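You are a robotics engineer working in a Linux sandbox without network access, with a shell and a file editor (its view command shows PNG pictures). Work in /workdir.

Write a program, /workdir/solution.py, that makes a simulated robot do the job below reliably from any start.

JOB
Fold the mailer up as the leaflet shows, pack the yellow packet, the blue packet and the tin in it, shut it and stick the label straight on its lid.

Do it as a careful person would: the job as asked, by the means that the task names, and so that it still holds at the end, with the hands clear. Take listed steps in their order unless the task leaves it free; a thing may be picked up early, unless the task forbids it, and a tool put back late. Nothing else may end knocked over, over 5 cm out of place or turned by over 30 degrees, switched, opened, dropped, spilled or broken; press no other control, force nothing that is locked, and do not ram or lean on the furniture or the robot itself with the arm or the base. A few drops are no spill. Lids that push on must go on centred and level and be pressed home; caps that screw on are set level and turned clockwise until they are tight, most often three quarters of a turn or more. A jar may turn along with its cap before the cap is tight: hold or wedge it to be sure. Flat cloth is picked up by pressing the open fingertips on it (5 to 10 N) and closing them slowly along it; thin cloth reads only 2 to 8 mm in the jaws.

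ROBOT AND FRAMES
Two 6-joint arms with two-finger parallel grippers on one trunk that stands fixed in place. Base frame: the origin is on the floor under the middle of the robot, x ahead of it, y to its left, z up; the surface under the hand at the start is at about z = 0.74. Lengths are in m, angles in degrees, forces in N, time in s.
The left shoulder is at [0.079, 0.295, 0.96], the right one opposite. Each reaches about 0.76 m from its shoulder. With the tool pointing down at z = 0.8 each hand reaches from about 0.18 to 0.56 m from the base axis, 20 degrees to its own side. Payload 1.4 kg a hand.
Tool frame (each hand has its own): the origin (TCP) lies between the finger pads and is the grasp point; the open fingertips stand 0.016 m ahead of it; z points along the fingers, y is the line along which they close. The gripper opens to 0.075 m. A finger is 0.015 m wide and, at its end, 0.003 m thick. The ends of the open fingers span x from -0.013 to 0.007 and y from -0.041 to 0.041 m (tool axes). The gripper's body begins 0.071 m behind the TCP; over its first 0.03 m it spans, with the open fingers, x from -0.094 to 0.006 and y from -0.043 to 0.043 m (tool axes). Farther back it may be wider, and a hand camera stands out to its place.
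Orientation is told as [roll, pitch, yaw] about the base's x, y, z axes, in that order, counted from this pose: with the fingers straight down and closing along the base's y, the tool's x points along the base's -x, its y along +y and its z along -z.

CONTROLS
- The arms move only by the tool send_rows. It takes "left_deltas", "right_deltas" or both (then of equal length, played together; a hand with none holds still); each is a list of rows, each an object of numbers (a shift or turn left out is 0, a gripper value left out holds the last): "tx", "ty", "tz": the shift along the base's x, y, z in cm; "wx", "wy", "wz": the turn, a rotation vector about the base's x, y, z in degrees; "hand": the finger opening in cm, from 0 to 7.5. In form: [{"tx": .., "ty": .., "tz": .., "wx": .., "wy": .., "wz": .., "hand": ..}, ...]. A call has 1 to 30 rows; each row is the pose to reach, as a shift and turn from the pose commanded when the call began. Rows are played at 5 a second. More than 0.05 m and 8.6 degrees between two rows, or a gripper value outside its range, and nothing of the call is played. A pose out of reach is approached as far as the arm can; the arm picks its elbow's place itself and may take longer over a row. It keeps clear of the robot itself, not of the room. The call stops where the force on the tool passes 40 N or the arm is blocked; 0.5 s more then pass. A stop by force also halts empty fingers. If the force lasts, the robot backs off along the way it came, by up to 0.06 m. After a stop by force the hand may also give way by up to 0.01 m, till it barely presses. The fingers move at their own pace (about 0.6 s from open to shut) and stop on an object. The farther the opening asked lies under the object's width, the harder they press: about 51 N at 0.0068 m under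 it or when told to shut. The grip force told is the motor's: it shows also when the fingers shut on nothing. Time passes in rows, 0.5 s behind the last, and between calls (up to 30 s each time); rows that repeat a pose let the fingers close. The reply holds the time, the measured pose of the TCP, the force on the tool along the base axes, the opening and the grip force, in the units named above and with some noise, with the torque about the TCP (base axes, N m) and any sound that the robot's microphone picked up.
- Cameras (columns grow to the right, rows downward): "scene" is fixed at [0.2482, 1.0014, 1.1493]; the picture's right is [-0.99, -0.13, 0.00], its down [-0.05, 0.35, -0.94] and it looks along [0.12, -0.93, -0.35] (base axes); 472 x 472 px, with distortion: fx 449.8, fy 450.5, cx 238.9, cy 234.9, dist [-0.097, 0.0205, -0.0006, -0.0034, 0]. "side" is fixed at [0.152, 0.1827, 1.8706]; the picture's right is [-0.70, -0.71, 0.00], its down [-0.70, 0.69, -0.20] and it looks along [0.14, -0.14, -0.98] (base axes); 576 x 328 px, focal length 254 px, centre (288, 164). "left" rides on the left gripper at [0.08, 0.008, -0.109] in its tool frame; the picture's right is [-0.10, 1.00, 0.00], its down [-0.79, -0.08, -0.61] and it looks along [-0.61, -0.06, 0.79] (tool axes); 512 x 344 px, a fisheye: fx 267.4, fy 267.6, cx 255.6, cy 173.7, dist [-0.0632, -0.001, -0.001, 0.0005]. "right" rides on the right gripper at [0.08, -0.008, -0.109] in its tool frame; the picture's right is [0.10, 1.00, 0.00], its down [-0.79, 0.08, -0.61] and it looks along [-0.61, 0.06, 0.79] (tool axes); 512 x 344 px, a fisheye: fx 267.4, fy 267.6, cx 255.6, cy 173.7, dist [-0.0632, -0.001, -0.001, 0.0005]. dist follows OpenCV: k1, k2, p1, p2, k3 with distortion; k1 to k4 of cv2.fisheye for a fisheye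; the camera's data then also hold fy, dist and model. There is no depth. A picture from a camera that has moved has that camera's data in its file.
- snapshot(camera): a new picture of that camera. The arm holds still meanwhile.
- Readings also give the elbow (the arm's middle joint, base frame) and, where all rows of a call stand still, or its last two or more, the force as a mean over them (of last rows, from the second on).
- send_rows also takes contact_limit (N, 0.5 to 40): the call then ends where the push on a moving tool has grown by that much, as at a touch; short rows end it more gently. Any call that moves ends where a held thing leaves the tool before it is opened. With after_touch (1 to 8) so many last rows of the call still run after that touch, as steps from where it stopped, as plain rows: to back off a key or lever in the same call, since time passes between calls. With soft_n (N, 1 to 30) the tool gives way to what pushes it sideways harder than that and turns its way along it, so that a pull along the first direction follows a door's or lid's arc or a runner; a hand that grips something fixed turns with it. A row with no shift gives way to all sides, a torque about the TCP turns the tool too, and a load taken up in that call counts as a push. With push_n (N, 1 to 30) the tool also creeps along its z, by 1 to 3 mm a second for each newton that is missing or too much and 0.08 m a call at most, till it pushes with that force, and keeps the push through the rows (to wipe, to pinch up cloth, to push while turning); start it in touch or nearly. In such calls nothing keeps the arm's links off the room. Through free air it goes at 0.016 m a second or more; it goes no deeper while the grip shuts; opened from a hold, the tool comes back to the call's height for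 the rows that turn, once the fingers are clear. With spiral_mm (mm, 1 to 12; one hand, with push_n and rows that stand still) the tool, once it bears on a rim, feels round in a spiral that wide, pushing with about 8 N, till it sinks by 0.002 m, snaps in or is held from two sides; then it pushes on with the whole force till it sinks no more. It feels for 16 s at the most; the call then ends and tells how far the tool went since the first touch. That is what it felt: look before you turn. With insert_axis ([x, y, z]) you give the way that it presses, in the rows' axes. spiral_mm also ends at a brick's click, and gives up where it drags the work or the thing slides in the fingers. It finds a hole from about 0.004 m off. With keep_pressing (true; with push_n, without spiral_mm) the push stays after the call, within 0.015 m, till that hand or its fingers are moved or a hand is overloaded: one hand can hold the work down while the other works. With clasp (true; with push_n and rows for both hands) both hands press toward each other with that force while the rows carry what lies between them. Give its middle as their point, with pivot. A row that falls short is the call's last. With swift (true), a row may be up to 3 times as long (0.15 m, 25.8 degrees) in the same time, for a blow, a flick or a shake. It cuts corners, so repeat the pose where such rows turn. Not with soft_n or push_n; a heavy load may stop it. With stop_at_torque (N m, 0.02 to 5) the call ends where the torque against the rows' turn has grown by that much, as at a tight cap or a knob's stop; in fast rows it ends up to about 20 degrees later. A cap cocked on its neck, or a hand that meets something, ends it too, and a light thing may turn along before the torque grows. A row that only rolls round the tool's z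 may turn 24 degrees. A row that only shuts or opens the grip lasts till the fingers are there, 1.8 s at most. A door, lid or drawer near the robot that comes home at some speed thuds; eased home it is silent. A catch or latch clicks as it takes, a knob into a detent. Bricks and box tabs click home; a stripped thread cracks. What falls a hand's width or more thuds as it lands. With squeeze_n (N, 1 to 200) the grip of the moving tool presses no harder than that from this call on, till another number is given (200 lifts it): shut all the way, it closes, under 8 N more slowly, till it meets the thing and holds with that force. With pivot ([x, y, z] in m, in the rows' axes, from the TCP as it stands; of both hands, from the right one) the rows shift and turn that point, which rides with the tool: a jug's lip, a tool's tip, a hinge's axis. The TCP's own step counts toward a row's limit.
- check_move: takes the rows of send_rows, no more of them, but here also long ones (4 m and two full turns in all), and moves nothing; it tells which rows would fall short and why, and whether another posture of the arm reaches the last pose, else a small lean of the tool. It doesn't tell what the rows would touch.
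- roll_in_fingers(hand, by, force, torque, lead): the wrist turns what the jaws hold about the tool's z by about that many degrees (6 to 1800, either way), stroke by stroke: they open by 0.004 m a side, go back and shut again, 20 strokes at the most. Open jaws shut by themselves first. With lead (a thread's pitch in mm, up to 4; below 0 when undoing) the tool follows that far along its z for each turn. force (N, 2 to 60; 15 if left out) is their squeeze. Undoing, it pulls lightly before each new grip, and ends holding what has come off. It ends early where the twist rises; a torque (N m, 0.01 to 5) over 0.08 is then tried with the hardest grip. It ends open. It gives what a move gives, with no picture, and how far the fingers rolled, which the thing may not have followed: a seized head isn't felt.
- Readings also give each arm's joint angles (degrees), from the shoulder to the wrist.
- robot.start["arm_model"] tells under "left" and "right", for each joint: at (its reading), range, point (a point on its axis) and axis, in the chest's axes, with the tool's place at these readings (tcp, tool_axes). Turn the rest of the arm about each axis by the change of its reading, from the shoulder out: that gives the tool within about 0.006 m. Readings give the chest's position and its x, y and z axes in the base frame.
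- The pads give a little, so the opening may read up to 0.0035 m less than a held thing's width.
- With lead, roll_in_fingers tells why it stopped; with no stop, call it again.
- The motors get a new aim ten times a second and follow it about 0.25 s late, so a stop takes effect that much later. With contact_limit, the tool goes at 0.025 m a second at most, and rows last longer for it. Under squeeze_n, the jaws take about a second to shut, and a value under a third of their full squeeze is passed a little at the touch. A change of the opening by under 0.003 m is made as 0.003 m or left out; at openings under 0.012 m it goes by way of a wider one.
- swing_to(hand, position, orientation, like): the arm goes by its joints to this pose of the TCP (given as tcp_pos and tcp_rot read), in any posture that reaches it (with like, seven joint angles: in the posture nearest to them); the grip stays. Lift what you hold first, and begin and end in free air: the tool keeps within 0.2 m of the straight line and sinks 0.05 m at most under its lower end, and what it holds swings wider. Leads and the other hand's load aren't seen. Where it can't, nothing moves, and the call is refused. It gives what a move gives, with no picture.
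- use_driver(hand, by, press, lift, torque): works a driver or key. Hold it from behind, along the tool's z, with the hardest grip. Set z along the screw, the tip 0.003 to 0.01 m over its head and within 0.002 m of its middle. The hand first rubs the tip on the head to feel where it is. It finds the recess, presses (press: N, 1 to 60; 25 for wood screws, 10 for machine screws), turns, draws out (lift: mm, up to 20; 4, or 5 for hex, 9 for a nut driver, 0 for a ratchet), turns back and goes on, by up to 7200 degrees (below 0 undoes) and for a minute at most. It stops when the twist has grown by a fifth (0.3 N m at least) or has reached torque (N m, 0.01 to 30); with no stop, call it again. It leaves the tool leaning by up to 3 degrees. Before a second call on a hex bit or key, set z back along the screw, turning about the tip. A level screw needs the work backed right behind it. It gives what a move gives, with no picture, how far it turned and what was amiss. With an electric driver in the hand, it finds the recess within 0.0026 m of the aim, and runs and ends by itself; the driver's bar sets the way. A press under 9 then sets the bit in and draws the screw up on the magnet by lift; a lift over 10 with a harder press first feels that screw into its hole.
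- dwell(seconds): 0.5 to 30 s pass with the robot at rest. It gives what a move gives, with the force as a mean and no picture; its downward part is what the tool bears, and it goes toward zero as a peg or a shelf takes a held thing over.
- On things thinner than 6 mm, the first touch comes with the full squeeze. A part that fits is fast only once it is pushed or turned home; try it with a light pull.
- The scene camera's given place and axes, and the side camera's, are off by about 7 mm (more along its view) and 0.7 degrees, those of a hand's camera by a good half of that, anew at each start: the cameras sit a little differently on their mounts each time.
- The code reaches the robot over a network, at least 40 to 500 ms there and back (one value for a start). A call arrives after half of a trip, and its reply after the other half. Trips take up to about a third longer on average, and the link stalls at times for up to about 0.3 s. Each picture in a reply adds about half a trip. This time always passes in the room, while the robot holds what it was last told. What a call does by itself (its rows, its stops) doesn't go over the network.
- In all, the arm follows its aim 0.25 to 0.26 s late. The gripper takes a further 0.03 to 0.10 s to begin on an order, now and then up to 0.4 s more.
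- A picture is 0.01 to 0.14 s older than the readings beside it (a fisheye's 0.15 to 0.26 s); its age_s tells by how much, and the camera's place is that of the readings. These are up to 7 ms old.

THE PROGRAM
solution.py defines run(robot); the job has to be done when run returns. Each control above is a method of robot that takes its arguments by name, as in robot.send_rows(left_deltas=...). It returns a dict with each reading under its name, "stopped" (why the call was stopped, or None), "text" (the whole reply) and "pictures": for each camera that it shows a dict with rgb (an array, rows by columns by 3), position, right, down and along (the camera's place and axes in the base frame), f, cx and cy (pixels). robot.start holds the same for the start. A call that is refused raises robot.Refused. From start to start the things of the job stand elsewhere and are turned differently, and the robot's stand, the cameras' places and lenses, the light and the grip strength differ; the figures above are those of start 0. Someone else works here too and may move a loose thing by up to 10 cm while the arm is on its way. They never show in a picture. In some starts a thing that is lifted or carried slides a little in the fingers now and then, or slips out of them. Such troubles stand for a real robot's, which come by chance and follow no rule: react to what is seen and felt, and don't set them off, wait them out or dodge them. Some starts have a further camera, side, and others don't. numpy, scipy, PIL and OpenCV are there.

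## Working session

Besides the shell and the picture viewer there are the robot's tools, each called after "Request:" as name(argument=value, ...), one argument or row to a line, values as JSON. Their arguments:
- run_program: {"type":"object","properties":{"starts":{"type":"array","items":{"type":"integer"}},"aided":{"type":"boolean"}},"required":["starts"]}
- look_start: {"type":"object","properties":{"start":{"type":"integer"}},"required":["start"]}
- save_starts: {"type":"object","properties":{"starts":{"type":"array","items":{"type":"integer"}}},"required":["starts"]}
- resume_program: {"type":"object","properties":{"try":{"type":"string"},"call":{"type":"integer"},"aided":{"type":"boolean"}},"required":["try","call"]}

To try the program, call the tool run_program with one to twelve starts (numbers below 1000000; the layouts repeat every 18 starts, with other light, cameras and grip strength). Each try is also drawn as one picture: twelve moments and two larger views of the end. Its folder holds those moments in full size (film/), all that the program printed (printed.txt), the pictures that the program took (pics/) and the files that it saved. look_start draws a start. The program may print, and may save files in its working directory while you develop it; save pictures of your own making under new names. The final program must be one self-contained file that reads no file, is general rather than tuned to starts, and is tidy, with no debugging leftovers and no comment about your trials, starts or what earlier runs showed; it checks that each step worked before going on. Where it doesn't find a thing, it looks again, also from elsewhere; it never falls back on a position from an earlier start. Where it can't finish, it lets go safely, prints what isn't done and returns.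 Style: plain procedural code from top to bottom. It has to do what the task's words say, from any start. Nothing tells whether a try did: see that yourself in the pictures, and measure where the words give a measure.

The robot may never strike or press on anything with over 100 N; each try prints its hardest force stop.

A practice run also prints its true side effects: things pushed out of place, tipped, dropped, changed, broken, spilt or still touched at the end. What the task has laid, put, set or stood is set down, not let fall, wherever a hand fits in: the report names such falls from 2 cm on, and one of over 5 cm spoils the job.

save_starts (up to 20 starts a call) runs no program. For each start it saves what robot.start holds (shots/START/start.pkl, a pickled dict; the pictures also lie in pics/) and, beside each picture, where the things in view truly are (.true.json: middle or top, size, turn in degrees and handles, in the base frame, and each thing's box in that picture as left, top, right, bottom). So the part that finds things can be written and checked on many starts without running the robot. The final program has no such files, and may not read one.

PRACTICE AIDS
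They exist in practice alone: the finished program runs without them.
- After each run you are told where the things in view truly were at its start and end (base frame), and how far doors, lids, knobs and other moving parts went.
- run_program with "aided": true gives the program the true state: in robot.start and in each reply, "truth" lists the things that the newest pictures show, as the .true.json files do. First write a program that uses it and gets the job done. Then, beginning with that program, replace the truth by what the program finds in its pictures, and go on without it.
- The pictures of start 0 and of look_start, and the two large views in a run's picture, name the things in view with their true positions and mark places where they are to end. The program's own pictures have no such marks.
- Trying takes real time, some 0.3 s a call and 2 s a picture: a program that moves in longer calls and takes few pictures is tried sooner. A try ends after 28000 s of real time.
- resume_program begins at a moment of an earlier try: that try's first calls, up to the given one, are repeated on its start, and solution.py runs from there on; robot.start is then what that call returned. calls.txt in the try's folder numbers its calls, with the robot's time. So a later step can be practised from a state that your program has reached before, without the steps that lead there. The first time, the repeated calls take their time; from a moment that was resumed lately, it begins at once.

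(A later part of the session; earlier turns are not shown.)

```bash
cd /workdir; ls runs | tail -30; ls runs/100*335* ; tail -60 runs/100*335*/calls.txt; cat src/dbg.py; cat tmp/exp_full.py; cat tools/build.py
```

```text
098_start305
098_start308
098_start309
098_start312
098_start314
098_start317
099_start320
099_start321
099_start322
099_start323
099_start324
099_start325
099_start326
099_start327
099_start328
099_start329
099_start330
099_start331
100_start332
100_start333
100_start334
100_start335
100_start336
100_start337
100_start350
100_start351
100_start352
100_start353
100_start354
100_start355
calls.txt
film
film.png
pics
printed.txt
solution.py
615 1034.1 s send_rows
616 1036.9 s send_rows
617 1038.5 s send_rows
618 1040.7 s send_rows
619 1043.9 s send_rows
620 1046.7 s send_rows
621 1050.7 s send_rows
622 1052.9 s send_rows
623 1054.9 s send_rows
624 1058.7 s send_rows
625 1058.8 s snapshot
626 1061.9 s send_rows
627 1062.2 s snapshot
628 1062.4 s snapshot
629 1062.5 s snapshot
630 1063.5 s send_rows
631 1066.1 s send_rows
632 1070.1 s send_rows
633 1072.3 s send_rows
634 1074.5 s send_rows
635 1075.7 s send_rows
636 1077.7 s send_rows
637 1078.9 s send_rows
638 1080.1 s send_rows
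639 1082.1 s send_rows
640 1083.5 s send_rows
641 1087.5 s send_rows
642 1090.3 s send_rows
643 1090.4 s snapshot
644 1090.6 s snapshot
645 1090.7 s snapshot
646 1093.3 s send_rows
647 1094.2 s send_rows
648 1097.0 s send_rows
649 1097.8 s send_rows
650 1100.6 s send_rows
651 1101.4 s send_rows
652 1104.2 s send_rows
653 1105.0 s send_rows
654 1107.8 s send_rows
655 1108.7 s send_rows
656 1111.5 s send_rows
657 1112.5 s send_rows
658 1115.3 s send_rows
659 1116.2 s send_rows
660 1119.0 s send_rows
661 1119.8 s send_rows
662 1122.6 s send_rows
663 1123.4 s send_rows
664 1126.2 s send_rows
665 1127.8 s send_rows
666 1131.6 s send_rows
667 1131.7 s snapshot
668 1136.6 s send_rows
669 1137.8 s send_rows
670 1139.3 s send_rows
671 1141.1 s send_rows
672 1142.3 s send_rows
673 1143.7 s send_rows
674 1145.5 s send_rows


import pickle
np.set_printoptions(precision=4, suppress=True, linewidth=200)
MUTE=[]
def force(hand):
    return np.array(S["reply"].get(hand + "_mean force", S["reply"][hand + "_ft_force"]))
def angles(t=None):
    t=t or S['reply'].get('truth') or []
    t=[x for x in t if not(abs(x.get('now',0)-90)<2.6 and ('wall' in x['name'] or 'ear' in x['name']))]
    m=[x for x in t if x['name']=='mailer']
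    return ' '.join(f"{''.join(w[0] for w in x['name'].split()[1:]) if x['name']!='mailer lid' else 'lid'}={x['now']:.0f}" for x in t if abs(x.get('now',0))>2.5 and not any(k in x['name'] for k in MUTE))+(" |%.0f %.0f %.0f %.0f t%.0f"%(*np.array(m[0]['centre'])*1000,m[0]['yaw'],m[0]['tilt']) if m else '')
def sh(h,tag=''):
    pt=S['tip'][h]*1000
    f=lambda T:apply(inv(S['box'])@T,np.array(pt)/1000)*1000
    j=lambda v,n=0:','.join('%.*f'%(n,x) for x in v)
    print(tag,h[0],'t%.0f'%S['reply']['clock'],j(f(true_pose(h))),'e',j(f(true_pose(h))-f(S['aim'][h])),'F',j(force(h)@S['box'][:3,:3]),'w%.1f'%width(h),angles())
def dump():
    print('STATE',repr({k:{h:np.round(S[k][h],6).tolist() for h in HANDS} for k in ('offset','mount','slack','sent','aim')}|{'box':np.round(S['box'],6).tolist()}))
import base64, zlib
class Counter:
    def __init__(s,r,n=0): s.r=r; s.n=n; s.start=r.start; s.Refused=r.Refused
    def __getattr__(s,k):
        f=getattr(s.r,k)
        def g(**kw):
            s.n+=1; o=f(**kw)
            for l in o.get('text','').splitlines():
                if l and not l.startswith(('left_','right_','clock','chest','truth','right joints','left joints','stops so far','taken','picture','scene','left:','right:')): print('!!',l[:170])
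            if 'truth' in o: S['truth']=o['truth']; S['truths']=S.get('truths',[])[-3:]+[o['truth']]
            return o
        return g
def checkpoint(name):
    if name in('calibrate','turn_blank') and S.get('truth') is not None:
        B=tbox() if name=='turn_blank' else S.get('t0')
        if B is not None: S['tcorr']=S['box']@inv(B)
    st={k:v for k,v in S.items() if k not in ('robot',)}; st['calls']=S['robot'].n
    st['reply']={k:v for k,v in S['reply'].items() if k!='pictures'}
    pickle.dump(st,open(f'ck_{name}.pkl','wb')); print('CK',name,S['robot'].n)
def restore(robot):
    S.clear(); S.update(pickle.loads(zlib.decompress(base64.b64decode(CKPT)))); S['robot']=Counter(robot,S['calls'])
    S.setdefault('clicks',0); S.setdefault('adrift',set()); S.setdefault('grip',{h:float(np.clip(round(width(h)),0,75)) for h in HANDS}); S.setdefault('push',{h:np.zeros(3) for h in HANDS}); S.setdefault('tip',{h:np.array([0,0,.016]) for h in HANDS})

def FB(*f): return S['box'][:3,:3]@np.array(f,float)
def tip(h): return apply(inv(S['box'])@true_pose(h),S['tip'][h])*1000
def tbox():
    m=[x for x in S.get('truth') or [] if x['name']=='mailer']
    return on_table(*m[0]['centre'][:2],m[0]['yaw']) if m else None
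def sync():
    if 'tcorr' not in S: S['tcorr']=S['box']@inv(tbox())
    if tbox() is not None: S['box']=S['tcorr']@tbox()
def ang(n): return [x['now'] for x in S.get('truth') or [] if x['name']=='mailer '+n]
def fest(h):
    """force at the tip from the joints' deflection, box frame"""
    q=ik(h,read_pose(h))[0]; qc=ik(h,S['sent'][h])[0]; J=jacobian(h,q,apply(read_pose(h),S['tip'][h]))[:,:3]
    w=1/(LAG*STIFFNESS); return np.linalg.lstsq(J*w[:,None],(qc-q)*STIFFNESS*w,rcond=None)[0]@S['box'][:3,:3]
def both(paths,grips=None,**o): return move({h:joint_path(h,S['aim'][h],T) for h,T in paths.items()},grips,**o)
def A(): return angles().split('|')[0]
def cen(n):
    r=[x['centre'] for x in S['truth'] if x['name']=='mailer '+n]
    return np.array(r[0]) if r else np.full(3,np.nan)
def guard(mm=25):
    m=[x for x in S['truth'] if x['name']=='mailer']; b=S['box']; sync()
    if m and (m[0]['tilt']>6 or gap(b,S['box'])[0]>mm/1000): raise Failed('box moved')
def tnames(): return {x['name']:x for x in S.get('truth') or []}
def dbg_place(name,place):
    c=[x for x in S.get('truth') or [] if x['name']==name.split()[-1]]
    if not c: print('see',name,np.round(flat(place),3)); return
    t=min(c,key=lambda x:np.hypot(*(place[:2,3]-x['centre'][:2]))); T=S.get('tcorr',np.eye(4))@on_table(*t['centre'][:2],t['yaw']); d=flat(inv(T)@place)
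    print('see',name,np.round(flat(place),3),'err %.0f,%.0f,%.1f'%(d[0]*1000,d[1]*1000,wrap(2*d[2])/2))
TN={'front':'front wall','back':'back wall','tuck':'tuck flap','lid':'lid'}|{f'{h} {a}':f'{h} {b}' for h in HANDS for a,b in (('front ear','front ear'),('back ear','back ear'),('wing','lid wing'),('outer','outer wall'),('top','wall top'),('inner','inner wall'))}
def seen(views,unsure,state,doubt,share):
    import time
    tr={}
    for t in S.get('truths',[])[-len(views):]: tr.update({x['name']:x for x in t})
    S['nloc']=S.get('nloc',0)+1; m=tr.get('mailer') or tr.get('mailer inside'); e=''
    if m:
        d=flat(inv(S.get('tcorr',np.eye(4))@on_table(*m['centre'][:2],m['yaw']))@on_table(*state[:3])); e='err %.1f,%.1f,%.1f t%s'%(d[0]*1000,d[1]*1000,d[2],m.get('tilt'))
    mv=flat(inv(S['box'])@on_table(*state[:3]))
    print('LOC',S['nloc'],'t%.0f'%S['reply']['clock'],'share %.2f doubt %.1f moved %.0f,%.0f,%.0f'%(share,doubt[:2].max()*1000,mv[0]*1000,mv[1]*1000,mv[2]),e,' '.join('%s %.0f(%.0f)/%.0f'%(n,state[3+HINGES.index(n)],doubt[3+HINGES.index(n)],tr.get('mailer '+TN[n],{}).get('now',np.nan)) for n in unsure))
    pickle.dump(dict(views=[{k:v for k,v in w.items() if k not in('light','tint','pink','evidence')} for w in views],white=S['white'],box=S['box'],angles=dict(S['angles']),unsure=unsure,truth=tr,tcorr=S.get('tcorr'),state=state),open('loc%02d.pkl'%S['nloc'],'wb'))
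    if 0:
        state=state.copy(); bad=[]
        if np.hypot(*d[:2])>.006 or abs(d[2])>3 or share<.55 or doubt[:2].max()>.003: state[:3]=flat(S['tcorr']@on_table(*m['centre'][:2],m['yaw'])); bad.append('pose'); share=1; doubt=doubt*0
        for i,n in enumerate(HINGES):
            t=tr.get('mailer '+TN[n],{}).get('now')
            if t is not None and n in unsure and abs(t-state[3+i])>10: state[3+i]=t; bad.append(n)
        off=['%s %.0f/%.0f'%(n,S['angles'].get(n,0),tr['mailer '+TN[n]]['now']) for n in HINGES if n not in unsure and 'mailer '+TN[n] in tr and abs(tr['mailer '+TN[n]]['now']-S['angles'].get(n,0))>8]
        if bad or off: print('   SUBST',bad,'OFF',off)
        if m.get('tilt',0)>20: raise Failed('tipped')
    return state,doubt,share
def lab(tag):
    look('right'); t=[x for x in S.get('truth') or [] if x['name']=='label']; B=tbox()
    print('label',tag,'t%.0f w%.2f'%(S['reply']['clock'],width('right')),' '.join(f"{x['centre']} {np.round(apply(inv(B),x['centre'])*1000) if B is not None else ''} yaw {x['yaw']}/{flat(B)[2] if B is not None else 0:.0f} tilt {x['tilt']} {x['foot_top_z']}" for x in t))

def dbg_rows(rows):
    for h,r in rows.items():
        m,T=min(((spare(h,x[0]),x[0]) for x in r),key=lambda a:a[0])
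        if m<0: print('LIMIT',h,'%.0f'%m,np.round(np.degrees(ik(h,T)[0])))
def s2(h,t):
    a=[ang(h+' '+n)[0] if ang(h+' '+n) else np.nan for n in('outer wall','wall top','inner wall')]; c=np.cumsum(a); m=tnames().get('mailer')
    e=tip_place(h)-apply(inv(S['box'])@S['aim'][h],S['tip'][h])*1000
    print(t,'t%.0f w%.1f'%(S['reply']['clock'],width(h)),*a,'X%.1f z%.1f'%(90.8+cosd(c)@[73.08,6.6,73.9],1.5+sind(c)@[73.08,6.6,73.9]),'F%.0f,%.0f,%.0f'%tuple(force(h)@S['box'][:3,:3]),'e%.0f,%.0f,%.0f'%tuple(e),'|%.0f %.0f %.0f t%.0f'%(*np.array(m['centre'][:2])*1000,m['yaw'],m['tilt']) if m else '')
import builtins
def print(*a,**k):
    if __import__('os').environ.get('DRY'): return builtins.print(*a,**k)
    with open('log.txt','a') as f: builtins.print(*a,file=f,**k)
def guarded(f):
    import traceback
    try: f()
    except Exception as e: print(traceback.format_exc()[-700:]); builtins.print('FAILED',repr(e)[:150],'t',S['reply']['clock'])
def lab2(tag):
    t=[x for x in S.get('truth') or [] if x['name']=='label']; F=S['feeder']; R=inv(F)@true_pose('right'); w=width('right'); sg=np.sign(R[1,1])
    n,f=(apply(R,(0,k*sg*w/2000,.016))*1000 for k in(-1,1))
    if t and 'l0' not in S: S['l0']=on_table(*t[0]['centre'][:2],t[0]['yaw'])
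    print(tag,'t%.0f w%.1f near %.0f,%.1f,%.1f far %.0f,%.0f'%(S['reply']['clock'],w,*n,*f[1:]),*(['lab',np.round(apply(inv(S['l0']),t[0]['centre'])*1000-[0,0,75]),t[0]['yaw'],t[0]['tilt'],np.round(np.array(t[0]['foot_top_z'])*1000-815)] if t else []))
def lab3(tag,way):
    look('right'); t=[x for x in S.get('truth') or [] if x['name']=='label']; B=tbox()
    if B is None or not t: return
    if tag=='laid': S['b0']=B
    R=inv(lid_frame(S['box']))@true_pose('right'); w=width('right'); sg=np.sign(R[1,1])
    n,f=(apply(R,(0,k*sg*w/2000,.016))*1000 for k in(-1,1))
    print('L3',tag,'w%.0f near %.0f,%.0f far %.0f,%.0f box %.0f lab %.0f,%.0f'%(w,*n[1:],*f[1:],(inv(S.get('b0',B))@B)[1,3]*1000,*(apply(inv(B),t[0]['centre'])*1000)[1:]))
def stages():
    for _,f in STEPS[4:]: f()
_run,_start_up=run,start_up
def start_up(robot):
    _start_up(robot); S['truth']=robot.start.get('truth'); S['t0']=tbox()
def run(robot):
    guarded(lambda:_run(Counter(robot)))
    builtins.print([l for l in open('log.txt').read().splitlines() if l.startswith(('Stopped','The mailer'))],'t',S['reply']['clock'])
#!/usr/bin/env python3
"""build.py [ckpt.pkl] : src/[a-z]_*.py + dbg + exp.py -> solution.py"""
import sys,glob,base64,zlib,pickle
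s=''.join(open(f).read() for f in sorted(glob.glob('/workdir/src/?_*.py')))+open('/workdir/src/dbg.py').read()
if len(sys.argv)>1:
    b=open(sys.argv[1],'rb').read(); s+=f'\nCKPT={base64.b64encode(zlib.compress(b))!r}\n'; print('resume at call',pickle.loads(b)['calls'])
s+='\n'+open('/workdir/exp.py').read()
open('/workdir/solution.py','w').write(s); compile(s,'solution.py','exec')
```

```bash
cd /workdir; sed -n 1,140p src/d_fold.py
```

```text
# ---------------------------------------------------------------- folding the walls

def on_panel(panel, x, y):
    """Where a point of the flat blank is now."""
    return apply(folded(S["angles"])[panel], (x / 1000, y / 1000, CARD / 2)) * 1000


def press(hand, x, y, R, load, z=4.0):
    """Set the shut fingertips down from above and press with the given force."""
    use_tip(hand)
    go(hand, at((x, y, z + 7), R), 0, step=0.02, rest=0)
    go(hand, [at((x, y, z), R), (at((x, y, z), R), pushing(*load))], step=0.003)


def let_up(hand, height, step=0.02):
    T = S["aim"][hand]
    go(hand, [T, shifted(T, UP * height / 1000)], step=step, rest=0)


def scoop(hand, x, y, heading, sg):
    """Get the rear finger under a flat edge: lift it by friction, then swing the fingertip's other corner under it."""
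    corner = np.array([-7, -20 * sg, 16.0])
    ahead = np.array([cosd(heading), sind(heading), 0])
    use_tip(hand, corner)

    def place(forward, z, yaw, tilt, swing, push=0, down=0):
        R = lean(heading + sg * yaw, tilt, 90 * sg) @ turn((0, 1, 0), -swing)
        return at(edge + ahead * forward + UP * z, R, corner), pushing(*(ahead * push - UP * down))

    for yaw, tilt, push in 2 * ((9, 16, 3.5), (6, 12, 4.2), (13, 20, 3.5), (9, 10, 3.2)):
        level, edge = (yaw, tilt, -5 - yaw * tilt / 57), np.array([x, y, 0.0])
        travel(hand, place(-9, 30, *level)[0], 40)
        locate()
        go(hand, place(-9, 8, *level), step=0.02, rest=0)
        go(hand, [place(-9, 0, *level), place(-9, 0, *level, down=1.5)], step=0.003)
        edge[2] = tip_place(hand)[2]
        go(hand, place(0, 0, *level, push, 1.5), step=0.003)
        sh(hand, "against")  #DBG
        edge += ahead * ((tip_place(hand) - edge) @ ahead)
        go(hand, [place(0, 0, *level, push), place(0, 12, *level, push)], step=0.006)
        go(hand, place(0, 12, yaw, tilt, 22, push), twist=4)
        sh(hand, "swung")  #DBG
        if (tip_place(hand) - edge) @ ahead < 5:
            under = [place(0, 12, 0, 30, 22, push), place(4, 12, 0, 50, 22, 2), place(18, 14, 0, 50, 20)]
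            go(hand, under, step=0.006, rest=0)
            return
        go(hand, place(-8, 24, yaw, tilt, 0), rest=0)
    raise Failed("no finger got under the card")


def arc(hinge, out, radius, angles, R, tip=TIP, push=0.0):
    """Waypoints that take a fingertip round a level hinge, pressing the way it goes."""
    hinge, out = np.array(hinge, float), np.array([*out, 0.0])
    return [(at(hinge + radius * (out * cosd(a) + UP * sind(a)), R, tip),
             pushing(*(push * (UP * cosd(a) - out * sind(a))))) for a in angles]


BASE_HOLD = lean(-70, 35, -90)


def raise_front():
    """Lift the front wall while the left hand holds the blank down; it springs back about half way."""
    x, hinge, out, hold = -28, (-28, -54, 1.4), (0, -1), BASE_HOLD
    travel("left", at((x, 150, 60), hold), 0, rest=0)
    press("left", x, 150, hold, (0, -1, -11))
    scoop("right", x, -126, 90, 1)
    R, pad = lean(90, 55, 90), (0, -20, 16)
    use_tip("right", pad)
    go("right", at((x, -105, 10), R, pad), step=0.006)
    let_up("left", 30)
    go("left", at((x, 5, 32), hold), rest=0)
    go("left", at((x, 5, 14), hold), step=0.008, rest=0)
    move({"left": [at((x, 5, 4), hold), (at((x, 5, 4), hold), pushing(0, -1.5, -12))],
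          "right": [(at((x, -105, 10), R, pad), pushing(0, 0.5, 2))]}, step=0.003, rest=0)
    sh("right", "held")  #DBG
    go("right", arc(hinge, out, 52, range(30, 91, 15), R, pad, 3), step=0.012)
    sh("right", "up")  #DBG
    go("right", arc(hinge, out, 52, [70, 50, 35], R, pad), step=0.02, rest=0)
    draw_back("right", 45)
    let_up("left", 12)
    expect({"front": 38})
    return S["angles"]["front"] > 22


def pin_front():
    """Fold the front wall far over, and keep it there with the right hand."""
    x, hinge, out, R = -10, (-10, -54, 1.4), (0, -1), lean(90, 55, 90)
    press("left", -28, 42, BASE_HOLD, (0, -1, -10))
    use_tip("right")
    go("right", [at((x, -130, 24), R), at((x, -106, 20), R)], 0, step=0.015, rest=0)
    R = lean(90, 48, 90)
    path = arc(hinge, out, 52, [30, 50], R) + arc(hinge, out, 52, range(70, 151, 20), R, push=2.5)
    go("right", path, step=0.015, rest=0)
    go("right", (S["aim"]["right"], pushing(0, 1.5, -6.5)))
    sh("right", "over")  #DBG
    let_up("left", 90)
    sh("right", "done")  #DBG
    S["angles"].update({"left front ear": -10, "right front ear": -10})
    expect({"front": 141})
    if S["angles"]["front"] > 120:
        return True
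    go("right", [at((x, -10, 100), R), at((x, -140, 100), R)], step=0.02)
    return False


def raise_back():
    """Lift the back wall by the far end of the lid."""
    x, hinge, out = 0, (0, 54, 1.4), (0, 1)
    travel("left", at((x, 304, 90), lean(-90, 20, -90)), 40, rest=0)
    scoop("left", x, 297.5, -90, -1)
    R, pad = lean(-77, 52, -90), (0, 20, 16)
    use_tip("left", pad)
    go("left", arc(hinge, out, 220, range(12, 113, 10), R, pad, 0.7), step=0.03)
    sh("left", "up")  #DBG
    go("left", arc(hinge, out, 220, [97, 82, 67], R, pad) + arc(hinge, out, 275, [60], R, pad))
    sh("left", "off")  #DBG
    expect({"back": 45})
    return S["angles"]["back"] > 28


# The back wall's angle and the push on it; the right fingertip's Y, Z and tilt once it moves, and its push.
OVERFOLD = ((55, 0, 0, 0, 0, 0), (75, 1, 0, 0, 0, 0), (95, 2.5, 0, 0, 0, 0), (110, 2.5, -13, 28, 58, (2, -4)),
            (125, 2.5, -16, 27, 62, (2, -3)), (132, 2.5, -45, 27, 62, (1.5, -1)), (140, 3, -58, 22, 64, (0.5, 0)),
            (146, 8, -63, 20, 64, (0, 0)))


def overfold_back():
    """Fold the back wall far over while the right hand makes way, then let both walls spring up."""
    x, hinge, out, R = 0, (0, 54, 1.4), (0, 1), lean(-80, 60, -90)
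    use_tip("left")
    go("left", [at((x, 265, 180), lean(-80, 46, -90)), at((x, 232, 70), R), at((x, 170, 28), R)], 0, rest=0)
    go("left", at((x, 105, 26), R), step=0.02)
    sh("left", "behind")  #DBG
    pin = [(S["aim"]["right"], S["push"]["right"])]
    for a, push, y, z, tilt, load in OVERFOLD:
        T = arc(hinge, out, 55, [a], lean(-80, np.interp(a, [50, 110], [60, 42]), -90))[0][0]
        dip = np.interp(a, [55, 140, 146], [-20, 68, 85])
        pin = [(at((-10, y, z), lean(90, tilt, 90)), pushing(0, *load))] if tilt else pin
```

```bash
cd /workdir; sed -n 120,236p src/b_blank.py; ls runs/100_start335/pics | head -12; ls runs/100_start335/pics | tail -24; cat runs/100_start335/printed.txt; sed -n 596,632p runs/100_start335/calls.txt
```

```text
        return np.concatenate(errors)

    start = np.concatenate([np.r_[S["offset"][h], S["mount"][h]] for h in HANDS] + [flat(b) for b in blanks])
    scale = np.r_[prior, [0.01, 0.01, 1] * len(blanks)]
    fit = least_squares(misfit, start, x_scale=scale, max_nfev=8)
    return fit.x, np.linalg.norm(fit.fun[-6:])


def keep_calibration(x, blanks):
    for i, hand in enumerate(HANDS):
        S["aim"][hand] = fk(hand, ik(hand, S["aim"][hand])[0] - S["offset"][hand] + x[12 * i:12 * i + 6])
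        S["offset"][hand], S["mount"][hand] = x[12 * i:12 * i + 6], x[12 * i + 6:12 * i + 12]
    blanks[:] = [on_table(*b) for b in x[24:].reshape(-1, 3)]
    S["box"] = blanks[-1]


def parked(hand):
    """Out to the hand's own side."""
    return pose(axes((0.25, 0, -1), (-1, 0, 0)), (0.3, -0.42 * SIDE[hand], 0.98))


def calibration_poses(hand, count):
    """Varied, reachable poses in free air from which the hand's camera sees the blank."""
    rng = np.random.default_rng(1)
    middle = apply(S["box"], (0, 0.05, 0))
    out = unit((middle - shoulder(hand)) * [1, 1, 0])
    found = []
    for _ in range(1500):
        z = turn(UP, rng.uniform(-100, 100)) @ out * np.tan(np.radians(rng.uniform(0, 50))) - UP
        R = axes(z, turn(UP, rng.uniform(-105, 105)) @ -out)
        sight = R @ unit((-0.4, 0, 0.9))
        if sight[2] > -0.6:
            continue
        camera = middle + sight * rng.uniform(0.22, 0.3) / sight[2] + np.r_[rng.uniform(-0.04, 0.04, 2), 0]
        T = pose(R, camera - R @ (0.08, 0, -0.109))
        q, margin = ik(hand, T)
        x, y, height = apply(T, [(0, 0.04, 0.016), (0, -0.04, 0.016), (-0.094, 0, -0.06), (0.1, 0, -0.11)]).T
        if margin > 12 and height.min() > TABLE + 0.11 and 0.22 < x.min() and x.max() < 0.57:
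            if (y * SIDE[hand]).max() < 0.2:
                found.append((q, T))
    if len(found) < count:
        raise Failed("no place to look at the blank from")
    joints = np.array([q for q, _ in found]) * [2, 1.5, 1, 1, 1, 0.7]
    chosen = [int(np.linalg.norm(joints - joints.mean(0), axis=1).argmin())]
    while len(chosen) < count:
        chosen.append(int(np.linalg.norm(joints[:, None] - joints[chosen], axis=2).min(1).argmax()))
    order = chosen[:1]
    while len(order) < count:
        order.append(min(set(chosen) - set(order), key=lambda i: abs(joints[i] - joints[order[-1]]).max()))
    return [found[i][1] for i in order]


def glide_path(hand, T):
    """Through free air, by the joints, never lower than the lower end, and over the feeder."""
    floor = min(S["aim"][hand][2, 3], T[2, 3])
    path = [shifted(P, UP * max(0, floor - P[2, 3])) for P in joint_path(hand, S["aim"][hand], T)]
    if min(room_to_feeder(*balls(hand, P)) for P in path) > 0.03:
        return path
    print("#DBG over the feeder", hand)
    return [shifted(P, UP * max(0, TABLE + 0.125 - P[2, 3])) for P in [S["aim"][hand]] + path] + [T]


def glide(hand, T, grip=None):
    go(hand, glide_path(hand, T), grip, rest=4)


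def overlook(hand, point, far):
    """A picture of a point from as nearly above as the hand's camera gets."""
    for tilt in range(-12, 60, 4):
        R = lean(radial(hand, point)[1], tilt)
        T = pose(R, point - R @ (nominal_mount(hand)[:3, 3] + far * unit((-0.33, 0, 1))))
        if can_reach(hand, T, 12):
            glide(hand, T, OPEN)
            break
    return look(hand)


def spot_blank():
    """Look for the flat blank from either side; if it does not show, also from over the table with each hand."""
    move({h: joint_path(h, S["aim"][h], parked(h)) for h in HANDS}, {h: OPEN for h in HANDS})
    views = [look("scene"), look("left"), look("right")]
    S["box"], share = search_blank(views)
    for hand, ahead in product(HANDS, (0.38, 0.52)):
        if share < 0.5:
            views.append(overlook(hand, np.array([ahead, 0, TABLE]), 0.32))
            glide(hand, parked(hand))
            S["box"], share = search_blank(views)
    if share < 0.3:
        raise Failed("the blank was not found")


def calibrate():
    """Find the blank, and learn from pictures of it how far each arm's readings are off."""
    spot_blank()
    shots, blanks = [], []
    for hand in HANDS:
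        for T in calibration_poses(hand, 8):
            glide(hand, T)
            view = look(hand)
            guess = S["box"]
            fit = fit_blank(view, guess) if any(s[0] == hand for s in shots) else None
            if fit is None:
                guess = search_blank([view])[0]
                fit = fit_blank(view, guess)
            if fit is None:
                print("#DBG no fit")
                continue
            blanks += [] if blanks else [guess]
            x, misfit = solve_calibration(shots + [(hand, view["joints"], *fit, len(blanks) - 1)], blanks)
            if misfit > 7:  # the blank has been moved
                blanks.append(on_table(*flat(view["pose"] @ inv(fit[0]))))
                x, misfit = solve_calibration(shots + [(hand, view["joints"], *fit, len(blanks) - 1)], blanks)
            shots.append((hand, view["joints"], *fit, len(blanks) - 1))
            keep_calibration(x, blanks)
        glide(hand, parked(hand))
        if sum(s[0] == hand for s in shots) < 5:
            raise Failed("the blank was not seen well enough")
000_left.json
000_left.png
000_right.json
000_right.png
000_scene.json
000_scene.png
000_side.json
000_side.png
002_scene.json
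002_scene.png
003_left.json
003_left.png
639_left.json
639_left.png
640_right.json
640_right.png
641_scene.json
641_scene.png
644_right.json
644_right.png
657_right.json
657_right.png
659_left.json
659_left.png
660_right.json
660_right.png
661_scene.json
661_scene.png
675_left.json
675_left.png
676_right.json
676_right.png
677_scene.json
677_scene.png
699_right.json
699_right.png
Stopped because the label does not lie straight on the lid. Not done: the label.
596 994.8 s snapshot
597 994.9 s snapshot
598 995.0 s snapshot
599 1001.9 s send_rows
600 1003.3 s send_rows
601 1003.4 s snapshot
602 1006.6 s send_rows
603 1009.8 s send_rows
604 1011.2 s send_rows
605 1015.8 s send_rows
606 1017.8 s send_rows
607 1017.9 s snapshot
608 1018.0 s snapshot
609 1018.2 s snapshot
610 1023.4 s send_rows
611 1027.7 s send_rows
612 1027.8 s snapshot
613 1030.3 s send_rows
614 1033.1 s send_rows
615 1034.1 s send_rows
616 1036.9 s send_rows
617 1038.5 s send_rows
618 1040.7 s send_rows
619 1043.9 s send_rows
620 1046.7 s send_rows
621 1050.7 s send_rows
622 1052.9 s send_rows
623 1054.9 s send_rows
624 1058.7 s send_rows
625 1058.8 s snapshot
626 1061.9 s send_rows
627 1062.2 s snapshot
628 1062.4 s snapshot
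629 1062.5 s snapshot
630 1063.5 s send_rows
631 1066.1 s send_rows
632 1070.1 s send_rows
```

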